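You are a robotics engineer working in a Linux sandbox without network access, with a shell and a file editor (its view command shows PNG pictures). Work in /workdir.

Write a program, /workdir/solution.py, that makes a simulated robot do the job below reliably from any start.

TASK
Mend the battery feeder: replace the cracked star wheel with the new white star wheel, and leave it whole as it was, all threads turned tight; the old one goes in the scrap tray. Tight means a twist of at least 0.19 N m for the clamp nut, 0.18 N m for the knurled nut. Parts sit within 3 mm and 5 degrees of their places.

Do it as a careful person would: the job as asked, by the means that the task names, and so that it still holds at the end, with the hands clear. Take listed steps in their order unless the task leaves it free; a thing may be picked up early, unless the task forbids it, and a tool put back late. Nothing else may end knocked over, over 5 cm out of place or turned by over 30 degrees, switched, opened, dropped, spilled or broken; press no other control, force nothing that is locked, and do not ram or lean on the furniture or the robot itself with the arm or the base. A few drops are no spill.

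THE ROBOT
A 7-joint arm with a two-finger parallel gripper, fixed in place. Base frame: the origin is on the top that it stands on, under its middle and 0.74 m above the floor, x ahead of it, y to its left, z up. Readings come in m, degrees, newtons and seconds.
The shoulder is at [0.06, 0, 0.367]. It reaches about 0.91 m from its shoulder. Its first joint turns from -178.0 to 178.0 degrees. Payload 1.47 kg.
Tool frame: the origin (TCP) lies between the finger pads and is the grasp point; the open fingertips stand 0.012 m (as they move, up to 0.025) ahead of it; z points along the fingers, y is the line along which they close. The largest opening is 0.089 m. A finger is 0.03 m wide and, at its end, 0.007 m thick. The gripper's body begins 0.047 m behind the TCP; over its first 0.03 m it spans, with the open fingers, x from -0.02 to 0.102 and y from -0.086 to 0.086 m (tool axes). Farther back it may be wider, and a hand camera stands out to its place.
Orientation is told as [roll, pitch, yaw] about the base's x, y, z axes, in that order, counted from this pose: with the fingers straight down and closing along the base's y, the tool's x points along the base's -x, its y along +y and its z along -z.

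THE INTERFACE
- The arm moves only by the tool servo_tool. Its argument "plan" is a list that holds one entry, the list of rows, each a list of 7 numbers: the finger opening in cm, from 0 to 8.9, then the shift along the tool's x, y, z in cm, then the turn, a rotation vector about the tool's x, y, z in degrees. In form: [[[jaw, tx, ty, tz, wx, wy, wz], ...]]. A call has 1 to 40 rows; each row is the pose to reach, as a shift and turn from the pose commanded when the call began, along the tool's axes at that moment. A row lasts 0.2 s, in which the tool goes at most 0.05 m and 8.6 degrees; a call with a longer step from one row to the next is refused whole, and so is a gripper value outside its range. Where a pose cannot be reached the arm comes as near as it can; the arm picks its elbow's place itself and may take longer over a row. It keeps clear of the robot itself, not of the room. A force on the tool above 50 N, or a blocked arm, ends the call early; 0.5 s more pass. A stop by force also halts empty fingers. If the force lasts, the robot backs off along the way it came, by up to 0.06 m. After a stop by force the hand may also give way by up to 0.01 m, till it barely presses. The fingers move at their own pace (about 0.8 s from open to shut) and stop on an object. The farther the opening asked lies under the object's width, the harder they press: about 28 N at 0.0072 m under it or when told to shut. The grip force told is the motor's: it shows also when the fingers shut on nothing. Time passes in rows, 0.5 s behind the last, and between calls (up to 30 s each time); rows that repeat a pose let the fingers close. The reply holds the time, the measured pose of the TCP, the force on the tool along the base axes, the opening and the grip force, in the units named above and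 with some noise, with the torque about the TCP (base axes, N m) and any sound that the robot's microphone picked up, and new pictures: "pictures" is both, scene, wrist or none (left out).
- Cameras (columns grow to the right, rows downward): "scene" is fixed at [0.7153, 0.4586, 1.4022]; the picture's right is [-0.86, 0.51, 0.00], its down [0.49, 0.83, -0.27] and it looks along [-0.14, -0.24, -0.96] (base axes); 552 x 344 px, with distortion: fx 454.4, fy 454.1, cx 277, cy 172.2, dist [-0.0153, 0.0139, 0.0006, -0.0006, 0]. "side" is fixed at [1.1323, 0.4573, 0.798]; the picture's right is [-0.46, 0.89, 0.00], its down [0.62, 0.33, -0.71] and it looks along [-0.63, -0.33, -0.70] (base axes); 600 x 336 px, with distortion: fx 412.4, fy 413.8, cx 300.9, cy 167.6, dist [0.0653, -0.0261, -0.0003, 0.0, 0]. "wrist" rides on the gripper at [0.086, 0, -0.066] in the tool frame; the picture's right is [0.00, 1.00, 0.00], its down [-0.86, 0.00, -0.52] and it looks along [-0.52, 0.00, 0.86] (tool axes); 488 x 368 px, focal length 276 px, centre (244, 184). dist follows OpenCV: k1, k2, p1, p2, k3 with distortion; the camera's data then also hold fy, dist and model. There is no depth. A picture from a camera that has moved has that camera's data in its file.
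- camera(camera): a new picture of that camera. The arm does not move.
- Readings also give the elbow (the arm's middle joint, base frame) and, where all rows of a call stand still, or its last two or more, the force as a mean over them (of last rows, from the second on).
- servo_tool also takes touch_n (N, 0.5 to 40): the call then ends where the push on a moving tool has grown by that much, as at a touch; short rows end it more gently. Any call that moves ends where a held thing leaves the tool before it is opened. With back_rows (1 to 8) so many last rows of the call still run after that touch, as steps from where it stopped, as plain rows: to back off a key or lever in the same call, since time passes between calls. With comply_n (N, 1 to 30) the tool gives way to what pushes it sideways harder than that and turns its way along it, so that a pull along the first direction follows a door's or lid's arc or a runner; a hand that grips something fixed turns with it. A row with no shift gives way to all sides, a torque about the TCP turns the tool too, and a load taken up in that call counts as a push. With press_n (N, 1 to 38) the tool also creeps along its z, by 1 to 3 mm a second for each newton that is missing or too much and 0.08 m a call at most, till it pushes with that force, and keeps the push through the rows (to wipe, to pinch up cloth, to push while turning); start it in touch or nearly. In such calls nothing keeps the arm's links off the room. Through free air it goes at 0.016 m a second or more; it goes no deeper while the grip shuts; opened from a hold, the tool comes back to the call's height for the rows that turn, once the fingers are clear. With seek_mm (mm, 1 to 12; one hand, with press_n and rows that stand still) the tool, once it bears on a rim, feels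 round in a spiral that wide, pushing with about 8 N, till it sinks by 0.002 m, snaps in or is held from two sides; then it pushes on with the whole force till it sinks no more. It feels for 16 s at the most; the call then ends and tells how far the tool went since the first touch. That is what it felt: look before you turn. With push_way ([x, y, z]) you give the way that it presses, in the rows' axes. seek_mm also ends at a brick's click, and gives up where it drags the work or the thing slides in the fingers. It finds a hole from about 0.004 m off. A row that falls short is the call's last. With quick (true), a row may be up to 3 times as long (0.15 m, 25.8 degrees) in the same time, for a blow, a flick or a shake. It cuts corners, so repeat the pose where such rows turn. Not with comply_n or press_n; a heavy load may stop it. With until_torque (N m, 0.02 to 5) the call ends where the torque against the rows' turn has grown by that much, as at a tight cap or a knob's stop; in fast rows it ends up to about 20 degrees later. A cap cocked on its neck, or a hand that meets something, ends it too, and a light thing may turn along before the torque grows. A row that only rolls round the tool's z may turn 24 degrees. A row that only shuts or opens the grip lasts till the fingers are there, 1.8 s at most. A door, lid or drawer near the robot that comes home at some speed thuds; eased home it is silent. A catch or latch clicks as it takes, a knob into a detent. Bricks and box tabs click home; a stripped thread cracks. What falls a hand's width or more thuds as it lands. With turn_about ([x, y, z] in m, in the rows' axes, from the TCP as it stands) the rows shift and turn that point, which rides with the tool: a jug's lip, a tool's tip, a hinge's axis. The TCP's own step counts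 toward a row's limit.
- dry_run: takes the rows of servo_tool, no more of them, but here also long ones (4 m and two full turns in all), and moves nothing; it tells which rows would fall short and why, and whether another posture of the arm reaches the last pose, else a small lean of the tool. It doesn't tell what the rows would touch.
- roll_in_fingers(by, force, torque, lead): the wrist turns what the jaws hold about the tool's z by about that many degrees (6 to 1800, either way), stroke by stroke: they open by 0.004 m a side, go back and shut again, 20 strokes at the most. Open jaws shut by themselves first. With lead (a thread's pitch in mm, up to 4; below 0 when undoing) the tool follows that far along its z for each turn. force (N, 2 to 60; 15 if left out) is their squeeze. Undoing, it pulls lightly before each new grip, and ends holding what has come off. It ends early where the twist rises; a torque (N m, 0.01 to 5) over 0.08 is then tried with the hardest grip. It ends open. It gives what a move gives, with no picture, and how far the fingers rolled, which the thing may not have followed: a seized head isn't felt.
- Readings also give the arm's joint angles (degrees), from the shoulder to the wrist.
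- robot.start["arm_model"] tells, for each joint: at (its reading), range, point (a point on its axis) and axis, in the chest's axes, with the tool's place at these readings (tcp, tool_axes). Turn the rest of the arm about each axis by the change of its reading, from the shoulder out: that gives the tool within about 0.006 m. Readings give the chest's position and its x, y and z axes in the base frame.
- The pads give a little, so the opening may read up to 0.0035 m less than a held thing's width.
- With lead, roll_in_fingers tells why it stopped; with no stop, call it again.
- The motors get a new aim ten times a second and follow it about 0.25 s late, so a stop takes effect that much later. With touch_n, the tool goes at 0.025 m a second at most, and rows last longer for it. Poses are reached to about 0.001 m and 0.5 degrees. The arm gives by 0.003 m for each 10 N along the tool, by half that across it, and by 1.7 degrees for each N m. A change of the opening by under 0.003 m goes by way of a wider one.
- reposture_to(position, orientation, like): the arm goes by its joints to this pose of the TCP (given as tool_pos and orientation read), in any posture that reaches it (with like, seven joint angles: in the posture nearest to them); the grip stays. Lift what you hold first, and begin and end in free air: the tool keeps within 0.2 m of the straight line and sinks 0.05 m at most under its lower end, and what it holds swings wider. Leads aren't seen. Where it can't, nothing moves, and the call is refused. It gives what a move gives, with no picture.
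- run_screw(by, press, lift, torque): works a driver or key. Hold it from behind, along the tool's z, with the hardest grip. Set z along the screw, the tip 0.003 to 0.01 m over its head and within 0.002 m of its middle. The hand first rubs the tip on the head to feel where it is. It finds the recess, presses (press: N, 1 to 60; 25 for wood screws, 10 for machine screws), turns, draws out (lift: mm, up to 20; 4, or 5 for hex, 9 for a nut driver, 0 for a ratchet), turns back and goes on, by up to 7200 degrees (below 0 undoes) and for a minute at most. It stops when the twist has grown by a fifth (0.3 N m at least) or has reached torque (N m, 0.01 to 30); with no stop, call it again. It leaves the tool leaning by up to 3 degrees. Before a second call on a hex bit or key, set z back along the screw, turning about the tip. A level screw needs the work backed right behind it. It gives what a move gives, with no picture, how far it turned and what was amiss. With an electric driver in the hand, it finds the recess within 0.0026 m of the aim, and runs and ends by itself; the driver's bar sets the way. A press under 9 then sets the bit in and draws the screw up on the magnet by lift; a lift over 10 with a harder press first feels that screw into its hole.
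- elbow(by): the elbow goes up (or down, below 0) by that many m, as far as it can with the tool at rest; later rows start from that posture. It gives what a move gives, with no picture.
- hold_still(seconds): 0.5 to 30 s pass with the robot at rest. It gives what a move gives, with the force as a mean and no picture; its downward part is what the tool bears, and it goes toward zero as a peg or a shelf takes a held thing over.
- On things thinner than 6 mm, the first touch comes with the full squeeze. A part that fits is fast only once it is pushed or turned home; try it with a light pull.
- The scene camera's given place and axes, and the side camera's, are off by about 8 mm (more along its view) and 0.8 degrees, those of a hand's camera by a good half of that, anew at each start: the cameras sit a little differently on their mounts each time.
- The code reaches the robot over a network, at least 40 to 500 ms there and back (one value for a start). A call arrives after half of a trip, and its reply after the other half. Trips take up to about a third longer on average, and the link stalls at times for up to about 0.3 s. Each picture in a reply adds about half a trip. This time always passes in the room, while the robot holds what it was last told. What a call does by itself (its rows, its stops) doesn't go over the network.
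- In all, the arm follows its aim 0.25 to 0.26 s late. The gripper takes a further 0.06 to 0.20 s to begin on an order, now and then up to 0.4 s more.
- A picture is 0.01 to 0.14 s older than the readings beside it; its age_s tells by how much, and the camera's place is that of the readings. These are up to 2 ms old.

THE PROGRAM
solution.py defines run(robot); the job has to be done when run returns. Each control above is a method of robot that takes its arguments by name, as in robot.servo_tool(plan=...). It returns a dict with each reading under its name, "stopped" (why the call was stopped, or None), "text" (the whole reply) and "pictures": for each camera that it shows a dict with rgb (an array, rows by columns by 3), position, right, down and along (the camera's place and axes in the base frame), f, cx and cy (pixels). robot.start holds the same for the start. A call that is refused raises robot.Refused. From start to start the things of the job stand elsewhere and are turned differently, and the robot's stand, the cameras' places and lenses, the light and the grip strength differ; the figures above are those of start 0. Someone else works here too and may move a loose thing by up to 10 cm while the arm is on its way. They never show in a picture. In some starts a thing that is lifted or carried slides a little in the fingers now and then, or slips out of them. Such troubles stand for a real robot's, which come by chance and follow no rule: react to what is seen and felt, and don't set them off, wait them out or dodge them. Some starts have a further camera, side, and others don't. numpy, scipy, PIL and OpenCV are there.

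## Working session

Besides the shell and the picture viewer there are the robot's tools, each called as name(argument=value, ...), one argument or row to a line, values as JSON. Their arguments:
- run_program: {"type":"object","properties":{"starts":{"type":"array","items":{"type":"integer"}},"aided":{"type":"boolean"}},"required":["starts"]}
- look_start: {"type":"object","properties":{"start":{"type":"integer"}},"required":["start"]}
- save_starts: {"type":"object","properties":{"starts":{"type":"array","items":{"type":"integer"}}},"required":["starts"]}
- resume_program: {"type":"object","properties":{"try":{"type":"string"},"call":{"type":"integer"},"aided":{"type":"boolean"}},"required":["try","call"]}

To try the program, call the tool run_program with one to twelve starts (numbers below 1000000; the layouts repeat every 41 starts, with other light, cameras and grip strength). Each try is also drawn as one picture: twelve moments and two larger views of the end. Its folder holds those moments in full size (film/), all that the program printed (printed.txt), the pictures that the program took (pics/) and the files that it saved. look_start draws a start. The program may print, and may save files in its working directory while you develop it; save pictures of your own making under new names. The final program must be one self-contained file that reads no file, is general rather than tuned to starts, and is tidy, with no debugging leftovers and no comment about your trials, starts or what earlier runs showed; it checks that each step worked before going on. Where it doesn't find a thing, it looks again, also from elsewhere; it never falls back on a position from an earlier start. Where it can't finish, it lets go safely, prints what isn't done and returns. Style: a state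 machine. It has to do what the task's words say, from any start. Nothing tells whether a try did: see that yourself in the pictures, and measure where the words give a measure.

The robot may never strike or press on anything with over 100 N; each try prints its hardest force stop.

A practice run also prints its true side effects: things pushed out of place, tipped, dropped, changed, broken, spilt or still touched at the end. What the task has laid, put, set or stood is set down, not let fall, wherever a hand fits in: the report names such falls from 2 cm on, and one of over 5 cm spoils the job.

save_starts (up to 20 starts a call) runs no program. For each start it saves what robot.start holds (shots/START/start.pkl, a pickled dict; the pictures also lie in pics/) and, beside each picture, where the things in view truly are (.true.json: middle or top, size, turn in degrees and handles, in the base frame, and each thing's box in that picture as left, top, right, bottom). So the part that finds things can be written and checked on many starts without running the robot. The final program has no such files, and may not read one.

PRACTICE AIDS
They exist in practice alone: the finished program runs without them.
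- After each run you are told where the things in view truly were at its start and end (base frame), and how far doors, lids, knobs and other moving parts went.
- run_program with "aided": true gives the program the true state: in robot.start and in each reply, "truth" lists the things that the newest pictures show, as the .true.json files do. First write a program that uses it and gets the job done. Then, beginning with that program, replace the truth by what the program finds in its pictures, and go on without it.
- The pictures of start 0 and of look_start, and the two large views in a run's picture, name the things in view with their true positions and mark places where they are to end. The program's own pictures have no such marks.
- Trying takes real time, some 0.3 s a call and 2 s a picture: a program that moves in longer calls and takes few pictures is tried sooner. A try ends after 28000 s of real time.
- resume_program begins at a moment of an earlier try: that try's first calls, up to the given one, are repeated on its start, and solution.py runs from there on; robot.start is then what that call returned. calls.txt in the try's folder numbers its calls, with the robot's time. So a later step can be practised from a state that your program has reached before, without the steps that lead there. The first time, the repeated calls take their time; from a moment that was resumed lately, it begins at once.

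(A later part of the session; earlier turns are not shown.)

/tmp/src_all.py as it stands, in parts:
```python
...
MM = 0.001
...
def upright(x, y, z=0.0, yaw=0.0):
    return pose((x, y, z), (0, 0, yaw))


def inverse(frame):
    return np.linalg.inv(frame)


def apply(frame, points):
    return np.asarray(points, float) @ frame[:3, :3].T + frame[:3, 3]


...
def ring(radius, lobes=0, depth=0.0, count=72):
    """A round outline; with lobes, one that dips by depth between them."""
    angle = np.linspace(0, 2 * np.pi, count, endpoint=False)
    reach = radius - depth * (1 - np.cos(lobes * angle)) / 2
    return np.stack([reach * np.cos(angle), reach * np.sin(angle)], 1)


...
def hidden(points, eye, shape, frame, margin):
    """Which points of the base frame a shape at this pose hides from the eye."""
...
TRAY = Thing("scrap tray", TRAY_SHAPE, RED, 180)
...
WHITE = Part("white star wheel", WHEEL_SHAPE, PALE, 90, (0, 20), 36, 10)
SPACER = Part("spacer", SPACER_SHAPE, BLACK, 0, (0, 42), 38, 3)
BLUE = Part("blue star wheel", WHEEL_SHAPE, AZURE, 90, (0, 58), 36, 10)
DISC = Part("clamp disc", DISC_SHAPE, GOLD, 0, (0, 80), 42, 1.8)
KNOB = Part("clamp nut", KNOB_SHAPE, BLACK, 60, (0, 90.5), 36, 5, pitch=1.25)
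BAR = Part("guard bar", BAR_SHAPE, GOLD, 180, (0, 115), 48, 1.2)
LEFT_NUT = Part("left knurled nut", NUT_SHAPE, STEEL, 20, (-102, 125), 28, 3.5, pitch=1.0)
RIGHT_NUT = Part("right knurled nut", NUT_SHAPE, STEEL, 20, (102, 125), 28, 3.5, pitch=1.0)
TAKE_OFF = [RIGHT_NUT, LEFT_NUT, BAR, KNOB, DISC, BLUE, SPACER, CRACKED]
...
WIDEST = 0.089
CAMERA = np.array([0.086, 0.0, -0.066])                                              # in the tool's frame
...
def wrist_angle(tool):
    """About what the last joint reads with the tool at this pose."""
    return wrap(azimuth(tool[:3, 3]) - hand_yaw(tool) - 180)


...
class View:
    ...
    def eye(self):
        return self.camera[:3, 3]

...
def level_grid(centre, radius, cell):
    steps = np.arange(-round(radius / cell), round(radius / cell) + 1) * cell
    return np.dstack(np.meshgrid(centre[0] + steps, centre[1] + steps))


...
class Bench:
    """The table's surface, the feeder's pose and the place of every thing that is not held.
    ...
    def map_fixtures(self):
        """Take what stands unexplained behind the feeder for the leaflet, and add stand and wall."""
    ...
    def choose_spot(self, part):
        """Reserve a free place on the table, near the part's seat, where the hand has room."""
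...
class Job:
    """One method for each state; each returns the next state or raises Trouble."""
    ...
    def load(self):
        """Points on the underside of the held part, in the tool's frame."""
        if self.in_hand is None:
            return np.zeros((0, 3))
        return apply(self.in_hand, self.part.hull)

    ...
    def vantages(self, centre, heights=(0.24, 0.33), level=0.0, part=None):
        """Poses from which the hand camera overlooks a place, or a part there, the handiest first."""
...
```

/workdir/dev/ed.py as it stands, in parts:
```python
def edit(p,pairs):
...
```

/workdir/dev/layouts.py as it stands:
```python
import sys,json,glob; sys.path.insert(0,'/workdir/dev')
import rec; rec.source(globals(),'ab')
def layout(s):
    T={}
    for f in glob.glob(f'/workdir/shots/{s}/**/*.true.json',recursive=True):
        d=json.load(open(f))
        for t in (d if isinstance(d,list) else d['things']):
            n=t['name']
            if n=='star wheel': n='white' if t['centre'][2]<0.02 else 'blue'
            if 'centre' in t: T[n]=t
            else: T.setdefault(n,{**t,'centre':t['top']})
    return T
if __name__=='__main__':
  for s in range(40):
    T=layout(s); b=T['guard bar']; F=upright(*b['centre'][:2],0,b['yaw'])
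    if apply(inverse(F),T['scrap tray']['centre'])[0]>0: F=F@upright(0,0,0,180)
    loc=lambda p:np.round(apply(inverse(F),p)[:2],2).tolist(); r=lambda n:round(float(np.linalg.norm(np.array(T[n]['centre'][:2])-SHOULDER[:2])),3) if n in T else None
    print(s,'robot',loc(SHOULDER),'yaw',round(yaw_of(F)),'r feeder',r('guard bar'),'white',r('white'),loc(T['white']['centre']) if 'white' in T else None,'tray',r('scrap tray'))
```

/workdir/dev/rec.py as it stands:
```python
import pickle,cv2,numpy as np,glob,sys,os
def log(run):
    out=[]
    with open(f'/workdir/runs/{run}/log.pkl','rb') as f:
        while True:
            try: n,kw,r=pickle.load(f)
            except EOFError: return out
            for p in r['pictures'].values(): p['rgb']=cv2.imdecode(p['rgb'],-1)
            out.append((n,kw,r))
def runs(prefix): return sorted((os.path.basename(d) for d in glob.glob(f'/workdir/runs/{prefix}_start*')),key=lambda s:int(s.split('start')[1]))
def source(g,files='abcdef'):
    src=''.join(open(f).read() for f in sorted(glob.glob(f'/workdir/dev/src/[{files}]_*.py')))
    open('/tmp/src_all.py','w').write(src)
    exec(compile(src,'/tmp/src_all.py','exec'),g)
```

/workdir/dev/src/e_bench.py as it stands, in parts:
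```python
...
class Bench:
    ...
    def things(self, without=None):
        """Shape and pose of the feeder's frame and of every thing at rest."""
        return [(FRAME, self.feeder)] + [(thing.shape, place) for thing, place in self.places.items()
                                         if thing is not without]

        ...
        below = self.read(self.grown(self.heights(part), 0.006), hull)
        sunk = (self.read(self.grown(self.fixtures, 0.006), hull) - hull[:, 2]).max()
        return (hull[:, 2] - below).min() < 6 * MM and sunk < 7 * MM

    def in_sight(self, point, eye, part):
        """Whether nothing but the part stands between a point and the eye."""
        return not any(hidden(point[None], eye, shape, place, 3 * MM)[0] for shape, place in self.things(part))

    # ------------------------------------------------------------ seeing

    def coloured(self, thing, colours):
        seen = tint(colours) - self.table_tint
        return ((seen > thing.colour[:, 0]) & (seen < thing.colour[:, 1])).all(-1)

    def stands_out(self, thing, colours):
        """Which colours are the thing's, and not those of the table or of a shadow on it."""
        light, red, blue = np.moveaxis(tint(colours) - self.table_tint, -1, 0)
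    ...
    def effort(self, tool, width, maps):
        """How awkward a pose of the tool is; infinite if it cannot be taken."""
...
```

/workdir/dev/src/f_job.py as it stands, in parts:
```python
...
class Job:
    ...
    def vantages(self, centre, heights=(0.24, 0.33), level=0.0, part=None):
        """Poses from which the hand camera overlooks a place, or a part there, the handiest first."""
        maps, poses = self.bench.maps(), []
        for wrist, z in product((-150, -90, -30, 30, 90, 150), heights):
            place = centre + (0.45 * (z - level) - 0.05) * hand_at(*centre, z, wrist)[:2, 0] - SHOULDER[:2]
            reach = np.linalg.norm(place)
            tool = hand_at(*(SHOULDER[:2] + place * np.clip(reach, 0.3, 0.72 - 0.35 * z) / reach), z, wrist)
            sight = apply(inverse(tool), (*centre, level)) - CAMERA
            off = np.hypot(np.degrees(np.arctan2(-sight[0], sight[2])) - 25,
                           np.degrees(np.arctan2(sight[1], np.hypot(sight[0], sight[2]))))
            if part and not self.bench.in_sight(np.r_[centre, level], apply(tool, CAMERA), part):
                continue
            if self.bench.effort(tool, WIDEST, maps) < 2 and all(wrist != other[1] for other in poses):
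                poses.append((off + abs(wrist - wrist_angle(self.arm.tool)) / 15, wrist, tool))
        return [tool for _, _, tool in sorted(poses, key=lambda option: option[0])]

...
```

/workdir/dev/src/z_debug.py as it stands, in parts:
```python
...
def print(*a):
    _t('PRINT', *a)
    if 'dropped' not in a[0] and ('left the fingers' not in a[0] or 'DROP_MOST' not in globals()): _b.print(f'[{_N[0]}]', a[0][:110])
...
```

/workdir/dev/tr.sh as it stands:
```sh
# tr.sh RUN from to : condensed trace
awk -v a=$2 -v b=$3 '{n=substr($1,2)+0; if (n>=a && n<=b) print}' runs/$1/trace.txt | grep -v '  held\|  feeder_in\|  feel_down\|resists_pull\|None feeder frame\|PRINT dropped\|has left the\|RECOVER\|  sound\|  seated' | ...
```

View /workdir/v/m1.png

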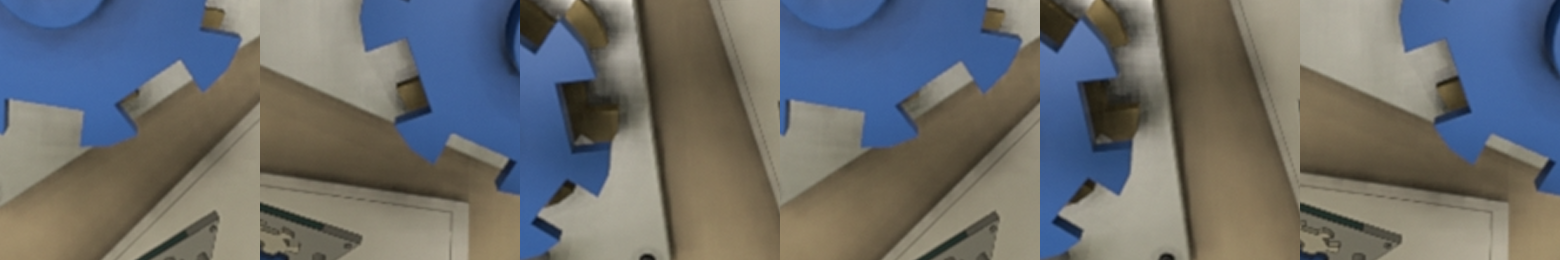

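View /workdir/v/m2.png

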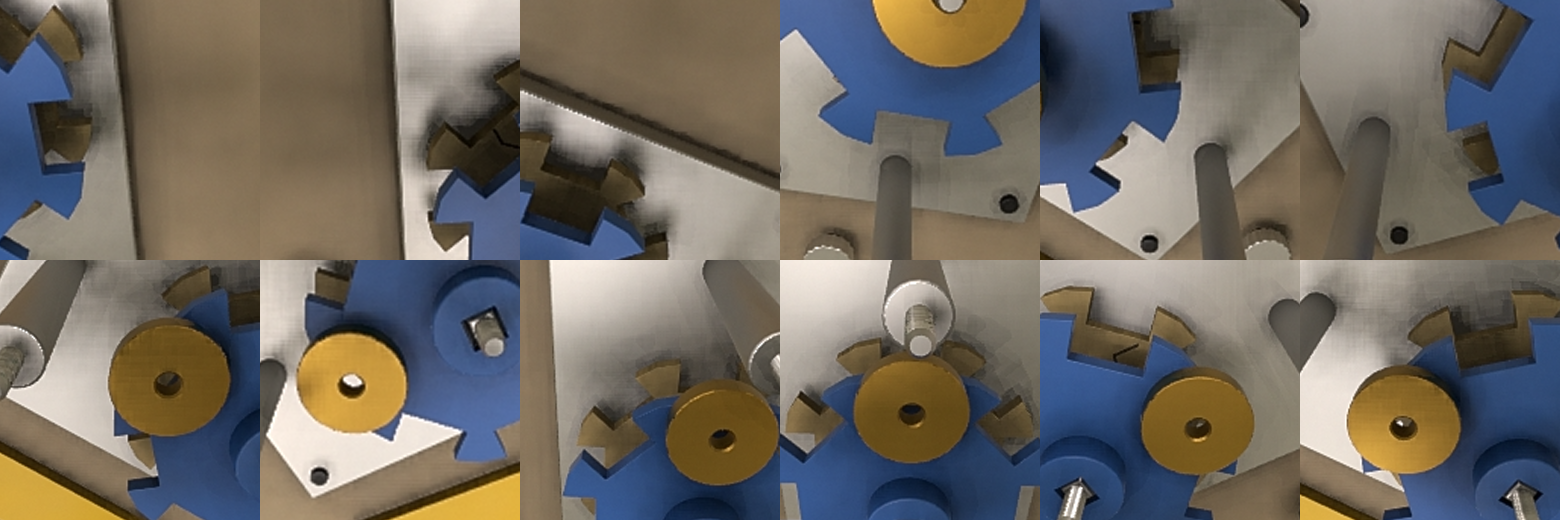

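```bash
cd /workdir && grep -a -n "" runs/028_start12/trace.txt | sed -n 80,95p | cut -c1-200; grep -a -n "" runs/028_start11/trace.txt | sed -n 80,100p | cut -c1-200;  grep -a -n "" runs/028_start10/trace.txt | sed -n 66,78p | cut -c1-200; cat dev/calls.py; python3 dev/calls.py 028_start12 262 285
```

```text
80:[253 567s]   spot clamp disc [663.4, 151.3, 0.0] y0.0 l0.0 sup 0.81
81:[253 567s] PICK_UP blue star wheel table
82:[256 572s]   seated blue star wheel [0.2, 0.0, 0.0] y-0.3 l0.0 sup 0.83
83:[263 583s] PUT_DOWN blue star wheel table
84:[266 590s] DROPPED blue star wheel at [-1.2, 1.3, 206.2] y-165.3 l179.6
85:[266 590s] PRINT Trouble: the blue star wheel has left the fingers.
86:[266 590s] RECOVER blue star wheel table
87:[268 594s] SEARCH blue star wheel table
88:[278 610s]   locate blue star wheel near [522.0, 205.0, 24.0] None feeder frame None sup 0.26
89:[312 686s] PRINT Trouble: the blue star wheel is not to be seen.
90:[312 686s] RECOVER blue star wheel table
91:[313 688s] PICK_UP spacer table
92:[316 693s]   seated spacer None sup 0.09
93:[316 693s] PRINT Trouble: the spacer is not where it was.
94:[316 693s] RECOVER spacer table
95:[318 696s] SEARCH spacer table
80:[244 585s]   seated clamp disc [-0.0, -0.2, -0.1] y-0.0 l0.0 sup 0.93
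81:[251 596s] PUT_DOWN clamp disc table
82:[254 603s] DROPPED clamp disc at [-1.6, -1.0, 146.3] y-74.5 l179.9
83:[254 603s] PRINT Trouble: the clamp disc has left the fingers.
84:[254 603s] RECOVER clamp disc table
85:[256 606s] SEARCH clamp disc table
86:[286 660s] PRINT Trouble: the clamp disc is not to be seen.
87:[286 660s] RECOVER clamp disc table
88:[287 662s] PICK_UP blue star wheel table
89:[289 665s]   seated blue star wheel [-0.1, -0.2, 0.1] y-0.1 l0.0 sup 0.82
90:[297 679s] DROPPED blue star wheel at [0.1, 0.3, 128.0] y-120.0 l179.9
91:[297 679s] PRINT Trouble: the blue star wheel has left the fingers.
92:[297 679s] RECOVER blue star wheel table
93:[299 683s] SEARCH blue star wheel table
94:[307 702s]   locate blue star wheel near [374.0, 152.0, 11.0] None feeder frame None sup 0.29
95:[317 729s]   locate blue star wheel near [326.0, 227.0, 24.0] None feeder frame None sup 0.18
96:[344 790s] PRINT Trouble: the blue star wheel is not to be seen.
97:[344 790s] RECOVER blue star wheel table
98:[345 791s] PICK_UP spacer table
99:[348 796s]   seated spacer None sup 0.14
100:[348 796s] PRINT Trouble: the spacer is not where it was.
66:[198 531s]   spot clamp nut [382.7, -0.1, 0.0] y16.2 l0.0 sup 0.85
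67:[198 531s] PICK_UP clamp disc table
68:[201 538s]   seated clamp disc [0.1, 0.3, 0.0] y0.0 l0.0 sup 0.87
69:[210 555s] DROPPED clamp disc at [0.1, 0.5, 130.0] y164.9 l179.8
70:[210 555s] PRINT Trouble: the clamp disc has left the fingers.
71:[210 555s] RECOVER clamp disc table
72:[212 559s] SEARCH clamp disc table
73:[246 639s] PRINT Trouble: the clamp disc is not to be seen.
74:[246 639s] RECOVER clamp disc table
75:[247 641s] PICK_UP blue star wheel table
76:[251 648s]   seated blue star wheel [0.2, -0.0, -0.2] y0.0 l0.0 sup 0.77
77:[257 658s] PRINT Trouble: the fingers did not get the blue star wheel.
78:[257 658s] RECOVER blue star wheel table
import sys; sys.path.insert(0,'/workdir/dev')
from rec import *
L=log(sys.argv[1])
for i in range(int(sys.argv[2]),min(len(L),int(sys.argv[3])+1)):
    n,kw,r=L[i]
    if 'plan' not in kw: print(i,n,kw); continue
    p=kw['plan'][0]
    extra=[l for l in r['text'].split('\n') if ':' not in l or l.split(':')[0] not in ('time','tool_pos','orientation','contact_force','wrist_torque','width','finger_force','joint angles','elbow','chest position','chest axes','mean force',"joints allow a turn about the tool's z of")]
    print(i,len(p),np.round(p[-1],1).tolist(),r['time'],r['tool_pos'],r['orientation'],r['contact_force'],r['width'],[round(j) for j in r['joint angles']],round(r['elbow'][2],2),' '.join(extra)[:110])
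262 1 [0.0, 0.0, 0.0, 0.0, 0.0, 0.0, 0.0] 580.6 [0.5508, 0.2797, 0.0927] [0.3, -0.2, -165.3] [-0.1, 1.5, 2.6] 0.0357 [29, 38, 0, 105, -1, 38, 16] 0.57 
263 10 [0.0, -0.0, 0.0, -4.4, -0.0, 0.0, -0.0] 583.2 [0.55, 0.2799, 0.136] [0.3, -0.3, -165.4] [-0.2, 0.1, -1.5] 0.0357 [29, 33, 0, 105, -1, 42, 16] 0.59 
264 3 [0.0, -0.0, 0.0, -4.4, -0.0, -0.0, -0.0] 584.6 [0.5494, 0.279, 0.1788] [0.3, -0.3, -165.4] [-0.4, 0.1, -0.7] 0.0357 [29, 28, 1, 104, -1, 48, 16] 0.6 
265 9 [4.0, -0.0, 0.0, -2.8, 0.0, 0.0, 0.0] 587.0 [0.5507, 0.2782, 0.2062] [0.3, -0.2, -165.4] [0.2, -1.0, -0.7] 0.0401 [29, 26, 1, 103, -1, 51, 15] 0.61 
266 10 [0.0, 0.0, 0.0, 0.0, 0.0, 0.0, 0.0] 590.2 [0.5507, 0.2782, 0.2062] [0.3, -0.2, -165.4] [0.2, 0.6, 0.0] 0.0 [29, 26, 1, 103, -1, 51, 15] 0.61 
267 1 [5.0, 0.0, 0.0, 0.0, 0.0, 0.0, 0.0] 591.7 [0.5507, 0.2782, 0.2062] [0.3, -0.2, -165.4] [-0.2, 1.0, -0.3] 0.0499 [29, 26, 1, 103, -1, 51, 15] 0.61 
268 6 [5.0, -0.0, 0.0, -5.0, 0.0, 0.0, 0.0] 593.5 [0.5509, 0.2804, 0.2583] [0.3, -0.2, -165.4] [0.9, 0.4, 0.4] 0.0499 [29, 22, 1, 100, -1, 59, 16] 0.62 
269 reposture_to {'position': [0.6073475577046925, 0.27722599632709466, 0.24], 'orientation': [0.0, 0.0, 176.8617522748521], 'like': [26.861752274852073, 32.28612403077825, 0.0, 86.98473001502978, 1.5550965035209389e-15, 60.72914595419197, 29.99999999999998]}
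270 2 [8.9, 0.0, 0.0, 0.0, 0.0, 0.0, 0.0] 596.4 [0.6073, 0.277, 0.2395] [-0.1, 0.2, 176.7] [0.0, 0.2, -0.5] 0.0888 [27, 32, 0, 87, 0, 60, 30] 0.59 
271 reposture_to {'position': [0.5787245474015088, 0.32767124666034053, 0.24], 'orientation': [0.0, 0.0, -117.71995448423642], 'like': [32.28004551576356, 32.28612403077825, 0.0, 86.98473001502978, 0.0, 60.72914595419198, -29.999999999999993]}
272 2 [8.9, 0.0, 0.0, 0.0, 0.0, 0.0, 0.0] 599.7 [0.5789, 0.3275, 0.2399] [-0.1, 0.1, -117.7] [0.4, -0.6, 0.7] 0.0888 [32, 32, 0, 87, 0, 61, -30] 0.59 
273 reposture_to {'position': [0.5287973483785675, 0.21337208803516944, 0.15893000018626452], 'orientation': [0.0, 0.0, -125.52744878676899], 'like': [24.472551213231007, 22.254403957874082, 0.0, 117.74720920597213, 2.4365037995246e-15, 39.9983868361538, -30.00000000000001]}
274 2 [8.9, 0.0, 0.0, 0.0, 0.0, 0.0, 0.0] 602.6 [0.5288, 0.2136, 0.1587] [-0.1, -0.2, -125.5] [-0.1, -0.1, 0.3] 0.0888 [25, 22, 0, 118, 0, 40, -30] 0.62 
275 reposture_to {'position': [0.5179165465516211, 0.21454185034124676, 0.15893000018626452], 'orientation': [0.0, 0.0, -64.89609430573822], 'like': [25.103905694261798, 20.81597501445583, 0.0, 119.99477668535027, 2.465130497908764e-15, 39.1892483001939, -89.99999999999999]}
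276 2 [8.9, 0.0, 0.0, 0.0, 0.0, 0.0, 0.0] 605.8 [0.518, 0.2145, 0.1588] [0.0, -0.1, -65.1] [-0.3, -0.1, 0.0] 0.0888 [26, 21, 0, 120, 0, 39, -90] 0.62 
277 reposture_to {'position': [0.5332247054185882, 0.20336415608645106, 0.15893000018626452], 'orientation': [0.0, 0.0, 173.2551897122352], 'like': [23.25518971223516, 22.25440395787408, 0.0, 117.74720920597213, 0.0, 39.998386836153806, 29.999999999999986]}
278 2 [8.9, 0.0, 0.0, 0.0, 0.0, 0.0, 0.0] 610.1 [0.5332, 0.203, 0.1586] [0.0, -0.2, 173.4] [0.0, -0.2, 0.0] 0.0888 [24, 22, -1, 118, 0, 40, 30] 0.62 
279 reposture_to {'position': [0.5779721945674279, 0.22721511710513095, 0.24], 'orientation': [0.0, 0.0, 113.68527243294908], 'like': [23.685272432949056, 23.064987464322837, 0.0, 101.27442814839299, 0.0, 55.66058438728418, 90.0]}
280 2 [8.9, 0.0, 0.0, 0.0, 0.0, 0.0, 0.0] 624.7 [0.5775, 0.2273, 0.2399] [0.1, -0.1, 113.7] [-0.1, 0.8, -0.5] 0.0888 [24, 23, -1, 101, 0, 56, 90] 0.62 
281 reposture_to {'position': [0.5840577839023489, 0.3127078581145993, 0.24], 'orientation': [0.0, 0.0, 120.82473546774027], 'like': [30.824735467740247, 31.615699326633777, 0.0, 88.05304634910199, 0.0, 60.33125432426423, 90.0]}
282 2 [8.9, 0.0, 0.0, 0.0, 0.0, 0.0, 0.0] 628.6 [0.584, 0.3127, 0.2402] [0.2, 0.2, 120.6] [0.9, 0.3, -0.5] 0.0888 [29, 32, 2, 88, -1, 61, 91] 0.59 
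283 reposture_to {'position': [0.526405653305386, 0.30636500090110713, 0.24], 'orientation': [0.0, 0.0, 63.29946371563608], 'like': [33.29946371563605, 21.68619449479613, 0.0, 103.33079059522495, 0.0, 54.98301490997891, 149.99999999999997]}
284 2 [8.9, 0.0, 0.0, 0.0, 0.0, 0.0, 0.0] 631.9 [0.5266, 0.3064, 0.24] [-0.2, 0.0, 63.3] [-0.1, -0.6, 0.0] 0.0888 [34, 22, -1, 103, 0, 55, 150] 0.62 
285 3 [8.9, 0.0, -0.0, -6.5, 0.0, 0.0, -0.0] 633.3 [0.525, 0.3063, 0.3073] [0.0, -0.1, 63.3] [0.2, -0.2, -0.5] 0.0888 [35, 17, -1, 98, 0, 64, 150] 0.63 
```

```bash
cd /workdir && cat dev/showmap.py dev/ed.py dev/evalplan.py dev/evalbench.py dev/two.sh | cut -c1-220
```

```text
import sys,pickle,zlib; sys.path.insert(0,'/workdir/dev')
from evalsurvey import *
TH={t.name:t for t in TAKE_OFF+[WHITE,TRAY]}
def states(run):
    S=[]
    try:
        with open(f'/workdir/runs/{run}/states.pkl','rb') as f:
            while True: S.append(pickle.load(f))
    except EOFError: return S
def bench_at(run,call):
    s=[s for s in states(run) if s['call']<=call and 'feeder' in s][-1]
    B=Bench.__new__(Bench); B.feeder=s['feeder']; B.table_tint=s['tint']; B.local=level_grid((0,0),B.HALF*B.CELL,B.CELL)
    B.places={TH[n]:p for n,p in s['places'].items()}; B.spots={TH[n]:p for n,p in s['spots'].items()}; B.fitted={TH[n] for n in s['fitted']}
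    B.snags=[]; B.table,B.fixtures=pickle.loads(zlib.decompress(s['maps']))
    return B,s
if __name__=='__main__':
    run,call=sys.argv[1],int(sys.argv[2]); L=rec.log(run); B,s=bench_at(run,call); im=picture(B)
    for c in B.cells(apply(tool_of(L[call][2]),hand_points(L[call][2]['width']))): im[len(im)-1-(c[1]-70),c[0]]=(255,0,255)
    V=[v for i,v in views(L) if i<=call][-1]
    mont([im[60:,80:-80].repeat(2,0).repeat(2,1),V.rgb[...,::-1].astype(np.uint8)],'v/m.png',2,1.2)
def edit(p,pairs):
    p='/workdir/dev/src/'+p
    s=open(p).read()
    for a,b in pairs:
        if isinstance(a,tuple):
            assert s.count(a[0])==1,(s.count(a[0]),a[0])
            i=s.index(a[0]); j=s.index(a[1],i) if a[1] else len(s); s=s[:i]+b+s[j:]
        else:
            assert s.count(a)==1,(s.count(a),a)
            s=s.replace(a,b)
    open(p,'w').write(s)
# offline check of the planner on the survey logs / true layouts
import sys,time,pickle,zlib; sys.path.insert(0,'dev')
import rec; rec.source(globals())
from layouts import layout
for s in range(int(sys.argv[1]),40,2):
    T=layout(s); b=T['guard bar']; F=upright(*b['centre'][:2],0,b['yaw'])
    if apply(inverse(F),T['scrap tray']['centre'])[0]>0: F=F@upright(0,0,0,180)
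    B=Bench.__new__(Bench); B.feeder=F; B.local=level_grid((0,0),B.HALF*B.CELL,B.CELL)
    x,y=B.local[...,0],B.local[...,1]
    B.table=(y>-0.22)&(y<0.48)&~((abs(x)<0.19)&(y>0.14)); B.places={p:F@p.seat for p in TAKE_OFF}; B.fitted=set(TAKE_OFF); B.spots={}; B.snags=[]
    B.places[TRAY]=upright(*T['scrap tray']['centre'][:2],0,b['yaw']); B.places[WHITE]=upright(*T['white']['centre'][:2],0,T['white']['yaw'])
    B.seen=np.ones(B.table.shape,bool); B.fixtures=np.zeros(B.table.shape,np.float32); B.map_fixtures()
    st=pickle.load(open(f'/workdir/shots/{s}/start.pkl','rb'))
    J=Job(type('R',(),{'start':st})); J.bench=B; t0=time.time()
    for part in (BLUE, BAR, DISC, KNOB, SPACER, RIGHT_NUT, LEFT_NUT): B.choose_spot(part)
    out=[]
    for part,target in [(p,'tray' if p is CRACKED else 'table') for p in TAKE_OFF]+[(p,'seat') for p in PUT_ON]:
        J.part,J.target=part,target
        g=J.plan_grip(); tilt=np.degrees(np.arcsin(g[2,0]))
        e0=B.effort(B.places[part]@g,part.opening,B.maps(part))
        pl,e=J.easiest(J.destinations(J.target),inverse(g),B.maps(part)); B.places[part]=pl
        if (abs(tilt)>1 and part is not BAR) or J.target!=target or max(e,e0)>2: out.append(f'{part.name[:7]}>{J.target} t{tilt:.0f} e{e0:.1f}/{e:.1f}')
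    print(s,round(time.time()-t0,1),out)
import sys; sys.path.insert(0,'/workdir/dev')
from evalcal import *
from mont import mont
ims=[]
for run in rec.runs('013'):
    t0=time.time(); L=rec.log(run); T=true_feeder(L); V=views(L)[:4]
    rough=yellow_bar(View(L[0][2]['pictures']['scene']))
    S=[sight_feeder(v,rough,.05) for v in V]; M,F,m=calibrate([s for s in S if s],rough)
    for v in V: v.set_mount(M)
    B=Bench(F,V); o=[]
    for th in (TRAY,WHITE):
        for v in V:
            p=B.spot(v,th,F[:2,3],.45)
            if p is not None:
                B.note(th,p); o.append((np.round(p[:2,3],3).tolist(),round(yaw_of(p)%90))); break
    t1=time.time(); B.map_fixtures()
    for part in (BAR,BLUE,DISC,KNOB,SPACER,RIGHT_NUT,LEFT_NUT): B.choose_spot(part)
    print(run,[s is not None for s in S],round(wrap(yaw_of(B.feeder)-yaw_of(T))),o,round(t1-t0,1),round(time.time()-t1,1))
    H=B.heights(); im=np.dstack([B.table*90]*3).astype(np.uint8); im[H>0]=cv2.applyColorMap(np.clip(H*800,0,255).astype(np.uint8),2)[H>0]
    im[B.relief([(p.shape,s) for p,s in B.spots.items()])>0]=(255,255,255)
    r=np.linalg.norm(B.to_base(B.local)-SHOULDER[:2],axis=2); im[abs(r-.68)<.002]=(0,255,0)
    ims.append(im[90:-30][::-1].copy())
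mont(ims,'v/m.png',4,1.0)
s=$1; shift; (python3 $s 0 "$@" > /tmp/o0 2>&1 &  python3 $s 1 "$@" > /tmp/o1 2>&1; wait); cat /tmp/o0 /tmp/o1 | sort -k1,1 -k2,2n
```

```bash
cd /workdir && cat > dev/model.py <<'E'
# an ideal bench for each true layout
import sys,time,pickle; sys.path.insert(0,'/workdir/dev')
import rec; rec.source(globals())
from layouts import layout
def job_for(s):
    T=layout(s); b=T['guard bar']; F=upright(*b['centre'][:2],0,b['yaw'])
    if apply(inverse(F),T['scrap tray']['centre'])[0]>0: F=F@upright(0,0,0,180)
    B=Bench.__new__(Bench); B.feeder=F; B.local=level_grid((0,0),B.HALF*B.CELL,B.CELL)
    x,y=B.local[...,0],B.local[...,1]
    B.table=(y>-0.22)&(y<0.48)&~((abs(x)<0.19)&(y>0.14)); B.places={p:F@p.seat for p in TAKE_OFF}; B.fitted=set(TAKE_OFF); B.spots={}; B.snags=[]
    B.places[TRAY]=upright(*T['scrap tray']['centre'][:2],0,b['yaw']); B.places[WHITE]=upright(*T['white']['centre'][:2],0,T['white']['yaw'])
    B.seen=np.ones(B.table.shape,bool); B.fixtures=np.zeros(B.table.shape,np.float32); B.map_fixtures()
    st=pickle.load(open(f'/workdir/shots/{s}/start.pkl','rb'))
    J=Job(type('R',(),{'start':st})); J.bench=B
    for part in (BLUE, BAR, DISC, KNOB, SPACER, RIGHT_NUT, LEFT_NUT): B.choose_spot(part)
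    return J,B
E
cat > dev/evalseat.py <<'E'
# number of close views of each part that has fallen back on its seat
from model import *
for s in range(int(sys.argv[1]),40,2):
    J,B=job_for(s); out=[]
    for part in TAKE_OFF:
        point=apply(B.feeder@part.seat,part.middle); B.places[part]=upright(*point[:2])
        heights = point[2] + 0.7 * part.radius + np.array([0.09, 0.15, 0.21])
        out.append(len(J.vantages(point[:2],heights,point[2],part)))
        B.places[part]=B.spots.get(part,B.places[TRAY])
    print(s,out)
E
sh dev/two.sh dev/evalseat.py | head -8
```

```text
0 [6, 6, 6, 6, 0, 0, 0, 0]
1 [6, 6, 6, 6, 0, 0, 0, 0]
10 [6, 6, 6, 6, 0, 0, 0, 0]
11 [6, 6, 6, 6, 0, 0, 0, 0]
12 [6, 6, 6, 6, 0, 0, 0, 0]
13 [6, 6, 6, 6, 0, 0, 0, 0]
14 [6, 6, 6, 6, 0, 0, 0, 0]
15 [6, 6, 6, 6, 0, 0, 0, 0]
```

```bash
cd /workdir && python3 - <<'E'
import sys; sys.path.insert(0,'dev')
from ed import edit
edit('e_bench.py',[(('    def in_sight(self, point, eye, part):','    # ------------------------------------------------------------ seeing'),
'''    def screened(self, part, point, eye):
        """The share of a part with its middle at this point that other things hide from the eye."""
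        rim = point + np.c_[ring(0.8 * part.radius, count=8), np.zeros(8)]
        return np.any([hidden(rim, eye, shape, place, 2 * MM) for shape, place in self.things(part)], 0).mean()

''')])
edit('f_job.py',[('''            if part and not self.bench.in_sight(np.r_[centre, level], apply(tool, CAMERA), part):
                continue
            if self.bench.effort(tool, WIDEST, maps) < 2 and all(wrist != other[1] for other in poses):
                poses.append((off + abs(wrist - wrist_angle(self.arm.tool)) / 15, wrist, tool))
''','''            screened = self.bench.screened(part, np.r_[centre, level], apply(tool, CAMERA)) if part else 0
            if screened < 0.7 and self.bench.effort(tool, WIDEST, maps) < 2 and all(wrist != other[1] for other in poses):
                poses.append((off + 80 * screened + abs(wrist - wrist_angle(self.arm.tool)) / 15, wrist, tool))
''')])
E
sh dev/two.sh dev/evalseat.py | awk '{$1=""; print}' | sort | uniq -c; sh dev/tr.sh 028_start9 541 770;  sh dev/tr.sh 028_start11 100 180; sh dev/tr.sh 028_start13 350 402
```

```text
     40  [6, 6, 6, 6, 6, 6, 6, 6]
[541] DROPPED left nut at [75, 191, 192] y167.5 l179.9
[543] SEARCH left nut seat
[554]   locate left nut [227, 488, 23] y92.2 l149.7 feeder frame [43, 96, 23] y-132.8 l149.7 sup 0.91
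[554]   TRUTH [([0.225, 0.492, 0.015], 148)]
[554] RETRIEVE left nut table
[554]   plan_turn [228, 487, 32] y-52.9 l150.0
[564] LAY_DOWN left nut table
[570] SEARCH left nut table
[576]   locate left nut [-96, 440, 18] y173.0 l179.1 feeder frame [306, -99, 18] y-52.0 l179.1 sup 0.87
[576]   TRUTH [([-0.096, 0.44, 0.01], 180)]
[576] RETRIEVE left nut table
[576]   plan_turn [-101, 442, 30] y-26.8 l135.0
[584] LAY_DOWN left nut table
[587] PRINT Trouble: it found no way there; nothing moved.
[588] PUT_DOWN left nut table
[588] LAY_DOWN left nut table
[593] SEARCH left nut table
[600]   locate left nut [-109, 445, 7] y15.6 l56.5 feeder frame [312, -112, 7] y150.6 l56.5 sup 0.59
[600]   TRUTH [([-0.103, 0.442, 0.012], 55)]
[600] RETRIEVE left nut table
[600]   plan_turn [-91, 434, 31] y148.9 l135.0
[609] LAY_DOWN left nut table
[612] PRINT Trouble: it found no way there; nothing moved.
[613] PUT_DOWN left nut table
[622]   spot left nut [271, 399, 0] y12.2 l0.0 sup 0.86
[622] PICK_UP left nut seat
[624]   spot left nut [271, 399, 0] y12.1 l0.0 sup 0.89
[630] FIT left nut seat
[639] START_THREAD left nut seat
[645] RUN_DOWN left nut seat
[659]   stop: stopped in row 6: the torque grew by the amount asked; the c [0.2624, 0.6598, 0.155] [0, 0, -0] -0.06
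[659] TIGHTEN left nut seat
[672]   twists [-0.01, -0.03, 0.12, 0.18, 0.16, 0.15, 0.19, 0.25, 0.23, 0.37, -0.02, -0.01, 0] grip 0.0
[672] PICK_UP right nut seat
[675]   spot right nut [-38, 543, 0] y4.2 l0.0 sup 0.87
[681] FIT right nut seat
[683]   stop: the held thing left the tool; the commanded pose is now the  [0.0517, 0.5336, 0.181] [0, 0, 0] 0.0
[685] DROPPED right nut at [101, -69, 181] y-55.0 l179.8
[687] SEARCH right nut seat
[744]   locate right nut [255, 657, 134] y4.0 l27.7 feeder frame [-95, -4, 134] y138.9 l27.7 sup 0.47
[744]   TRUTH [([0.263, 0.659, 0.134], 0)]
[744] RETRIEVE right nut table
[751] PRINT Trouble: the arm was stopped: stopped in row 4: the force on the tool changed by as much as was asked; the commanded pose now lies on the 
[754] SEARCH right nut table
[100] DROPPED left nut at [-104, 61, 181] y-6.4 l179.4
[102] SEARCH left nut table
[129]   locate left nut [485, 135, 18] y-178.0 l179.5 feeder frame [-85, 94, 18] y1.9 l179.5 sup 0.90
[129]   TRUTH [([0.485, 0.136, 0.01], 180)]
[129] RETRIEVE left nut table
[129]   plan_turn [486, 123, 27] y-86.1 l180.0
[139] LAY_DOWN left nut table
[145] SEARCH left nut table
[151]   locate left nut [515, 76, 18] y7.3 l179.7 feeder frame [-114, 153, 18] y-172.8 l179.7 sup 0.89
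[151]   TRUTH [([0.515, 0.077, 0.01], 180)]
[151] RETRIEVE left nut table
[151]   plan_turn [509, 76, 29] y-0.3 l135.0
[161] LAY_DOWN left nut table
[164] PRINT Trouble: it found no way there; nothing moved.
[165] PUT_DOWN left nut table
[165] LAY_DOWN left nut table
[170] SEARCH left nut table
[173] PRINT Trouble: it found no way there; nothing moved.
[174] PICK_UP guard bar table
[350] SEARCH clamp nut table
[359]   locate clamp nut [215, 310, 27] y161.6 l140.9 feeder frame [127, 163, 27] y-63.4 l140.9 sup 0.91
[359]   TRUTH [([0.223, 0.311, 0.019], 143)]
[359] RETRIEVE clamp nut table
[359]   plan_turn [234, 311, 34] y-176.9 l150.0
[367] LAY_DOWN clamp nut table
[373] SEARCH clamp nut table
[379]   locate clamp nut [-56, 456, 17] y87.7 l89.7 feeder frame [216, -132, 17] y-137.2 l89.7 sup 0.82
[379]   TRUTH [([-0.067, 0.457, 0.018], 90)]
[379] RETRIEVE clamp nut table
[379]   plan_turn [-84, 456, 31] y-1.2 l135.0
[386] LAY_DOWN clamp nut table
[389] PRINT Trouble: it found no way there; nothing moved.
[390] PUT_DOWN clamp nut table
[390] LAY_DOWN clamp nut table
[390] PRINT Trouble: it found no way there; nothing moved.
[391] PUT_DOWN clamp nut table
[391] LAY_DOWN clamp nut table
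[397] SEARCH clamp nut table
[399] PRINT Trouble: it found no way there; nothing moved.
[401] PICK_UP clamp disc table
```

```bash
cd /workdir && python3 dev/calls.py 028_start11 160 174 | sed 's/\(\.[0-9][0-9][0-9]\)[0-9]*/\1/g' | cut -c1-210; python3 dev/calls.py 028_start13 385 400 | sed 's/\(\.[0-9][0-9][0-9]\)[0-9]*/\1/g' | cut -c1-210
```

```text
160 1 [0.0, 0.0, 0.0, 0.0, 0.0, 0.0, 0.0] 371.2 [0.509, 0.077, 0.030] [0.2, 44.7, 179.5] [-0.3, 0.2, 0.1] 0.027 [18, 53, 0, 145, 15, -62, 6] 0.5 
161 7 [0.0, 1.8, 0.0, -1.8, 0.0, 0.0, 0.0] 373.2 [0.508, 0.076, 0.056] [0.2, 44.7, 179.5] [-0.1, -0.6, -0.7] 0.027 [18, 47, 0, 149, 16, -60, 5] 0.53 
162 5 [0.0, 10.5, 0.0, -10.6, 0.0, 0.0, 0.0] 375.6 [0.508, 0.076, 0.205] [0.0, 44.8, 179.5] [-0.6, 0.0, 0.4] 0.027 [23, 9, -1, 160, 28, -34, -7] 0.65 
163 reposture_to {'position': [0.167, 0.449, 0.159], 'orientation': [10.138, 13.082, -68.140], 'like': [77.028, 9.290, -0.7, 144.536, -4.049, 9.719, -30.446]}
164 reposture_to {'position': [-0.022, 0.434, 0.162], 'orientation': [8.163, -6.977, -17.910], 'like': [103.228, 9.640, 0.4, 136.736, -19.749, 31.769, -42.296]}
165 7 [0.0, -0.3, 0.3, -2.5, 0.0, -0.0, 0.0] 383.0 [-0.022, 0.435, 0.186] [7.9, -6.8, -18.1] [0.2, 0.3, 0.2] 0.027 [99, 6, 5, 136, -18, 36, -44] 0.65 
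166 reposture_to {'position': [-0.133, 0.396, 0.099], 'orientation': [0.0, -29.999, -149.999], 'like': [105.047, 25.760, 0.0, 126.194, 40.729, 45.257, 40.998]}
167 3 [0.0, 1.9, 0.0, 3.4, -0.1, -0.2, 0.0] 388.4 [-0.132, 0.395, 0.060] [0.3, -30.1, -150.0] [0.2, 0.0, 0.0] 0.027 [100, 32, 6, 125, 43, 40, 38] 0.59 
168 16 [0.0, 2.3, -0.0, 3.9, 0.0, -0.0, -0.0] 391.5 [-0.133, 0.396, 0.029] [0.3, -30.1, -150.1] [0.2, -0.2, 0.7] 0.027 [101, 37, 6, 123, 45, 38, 35] 0.57 stopped in row 12: the force on the tool changed by as m
169 1 [4.2, 0.0, 0.0, 0.0, 0.0, 0.0, 0.0] 392.8 [-0.134, 0.396, 0.029] [0.3, -30.1, -150.0] [0.4, 0.2, 0.9] 0.042 [101, 37, 6, 123, 45, 38, 35] 0.57 
170 7 [4.2, -2.0, 0.0, -3.5, 0.0, -0.0, -0.0] 394.9 [-0.134, 0.396, 0.069] [0.2, -30.1, -150.0] [0.5, 1.5, -0.1] 0.042 [101, 31, 5, 125, 42, 41, 39] 0.59 
171 2 [4.2, -1.1, 0.0, -1.9, -0.0, -0.0, -0.0] 396.1 [-0.133, 0.396, 0.090] [0.2, -30.1, -150.0] [0.0, 0.0, 0.4] 0.042 [101, 27, 4, 126, 41, 44, 41] 0.61 
172 reposture_to {'position': [-0.148, 0.485, 0.33], 'orientation': [0.0, 0.0, -96.788], 'like': [113.211, 10.961, 0.0, 102.932, 1.288e-15, 66.105, 29.999]}
173 2 [8.9, 0.0, 0.0, 0.0, 0.0, 0.0, 0.0] 399.7 [-0.148, 0.485, 0.329] [-0.2, -0.1, -96.9] [0.8, 0.1, 0.0] 0.088 [107, 11, 6, 103, -1, 66, 31] 0.65 
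174 1 [4.2, 0.0, 0.0, 0.0, 0.0, 0.0, 0.0] 401.9 [-0.148, 0.485, 0.329] [-0.2, -0.1, -96.9] [-0.1, -0.4, -0.4] 0.041 [107, 11, 6, 103, -1, 66, 31] 0.65 
385 1 [0.0, 0.0, 0.0, 0.0, 0.0, 0.0, 0.0] 902.7 [-0.084, 0.456, 0.031] [-0.4, 45.1, 178.6] [0.7, -0.5, 0.3] 0.035 [123, 52, -1, 98, -40, 66, 152] 0.51 
386 7 [0.0, 1.8, -0.0, -1.8, 0.0, 0.0, -0.0] 904.7 [-0.084, 0.457, 0.055] [-0.4, 45.1, 178.6] [-1.5, -0.4, -0.7] 0.035 [123, 48, 0, 99, -39, 68, 151] 0.52 
387 3 [0.0, 3.2, -0.0, -3.2, 0.0, 0.0, -0.0] 906.7 [-0.084, 0.457, 0.099] [-0.4, 45.1, 178.6] [-0.5, -0.1, -0.8] 0.035 [123, 42, 0, 102, -39, 71, 149] 0.55 
388 reposture_to {'position': [-0.148, 0.405, 0.095], 'orientation': [29.065, 28.650, -135.981], 'like': [129.668, 40.268, 0.150, 103.072, -28.992, 69.883, 111.695]}
389 reposture_to {'position': [-0.207, 0.347, 0.094], 'orientation': [35.312, 2.556, -104.931], 'like': [136.337, 38.437, 0.1, 104.645, -19.384, 69.066, 74.391]}
390 7 [0.0, 0.1, 1.4, -2.0, -0.0, -0.0, 0.0] 911.9 [-0.207, 0.347, 0.118] [35.3, 2.8, -105.0] [-0.1, 0.8, -0.1] 0.035 [134, 35, 2, 105, -20, 72, 75] 0.57 
391 7 [0.0, 0.1, 1.4, -2.0, -0.0, -0.0, 0.0] 915.6 [-0.207, 0.347, 0.144] [35.2, 2.5, -105.0] [0.1, 0.1, 0.4] 0.035 [116, 35, 24, 104, -30, 79, 81] 0.58 
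392 reposture_to {'position': [-0.174, 0.369, 0.117], 'orientation': [24.952, -22.496, -87.616], 'like': [116.441, 37.386, 12.05, 101.697, -15.840, 74.903, 39.478]}
393 reposture_to {'position': [-0.141, 0.406, 0.098], 'orientation': [0.0, -29.999, -59.999], 'like': [117.082, 39.772, 0.0, 99.294, -1.480, 70.907, -2.042]}
394 3 [0.0, 1.7, 0.0, 3.0, 0.0, 0.1, 0.2] 921.0 [-0.141, 0.405, 0.063] [-0.1, -30.2, -59.9] [-0.3, -0.4, -1.2] 0.035 [117, 44, 0, 98, -1, 68, -2] 0.54 
395 16 [0.0, 2.3, 0.0, 3.9, 0.0, 0.0, 0.0] 924.1 [-0.141, 0.407, 0.033] [-0.1, -30.2, -59.9] [0.2, 0.2, 1.6] 0.035 [117, 48, 0, 97, -2, 65, -2] 0.52 stopped in row 13: the force on the tool changed by as much a
396 1 [5.0, 0.0, 0.0, 0.0, 0.0, 0.0, 0.0] 925.2 [-0.141, 0.407, 0.033] [-0.1, -30.2, -59.9] [0.1, -0.2, 0.9] 0.049 [117, 48, 0, 97, -2, 65, -2] 0.52 
397 7 [5.0, -2.0, -0.0, -3.5, 0.0, 0.0, 0.0] 927.2 [-0.141, 0.406, 0.073] [-0.1, -30.2, -59.9] [0.1, -0.1, -0.1] 0.049 [117, 43, 0, 99, -2, 69, -2] 0.55 
398 2 [5.0, -0.2, -0.0, -0.4, 0.0, 0.0, 0.0] 928.3 [-0.141, 0.406, 0.077] [-0.1, -30.2, -59.9] [-0.8, 0.0, -0.3] 0.049 [117, 42, 1, 99, -2, 69, -2] 0.55 
399 reposture_to {'position': [-0.141, 0.434, 0.155], 'orientation': [4.286, -14.503, -78.831], 'like': [114.930, 26.323, 0.3, 109.779, -0.95, 58.997, 14.099]}
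400 1 [5.0, 0.0, 0.0, 0.0, 0.0, 0.0, 0.0] 930.4 [-0.141, 0.435, 0.155] [4.2, -14.4, -78.7] [0.6, -0.5, -1.5] 0.049 [117, 26, -2, 110, 0, 59, 13] 0.61 
```

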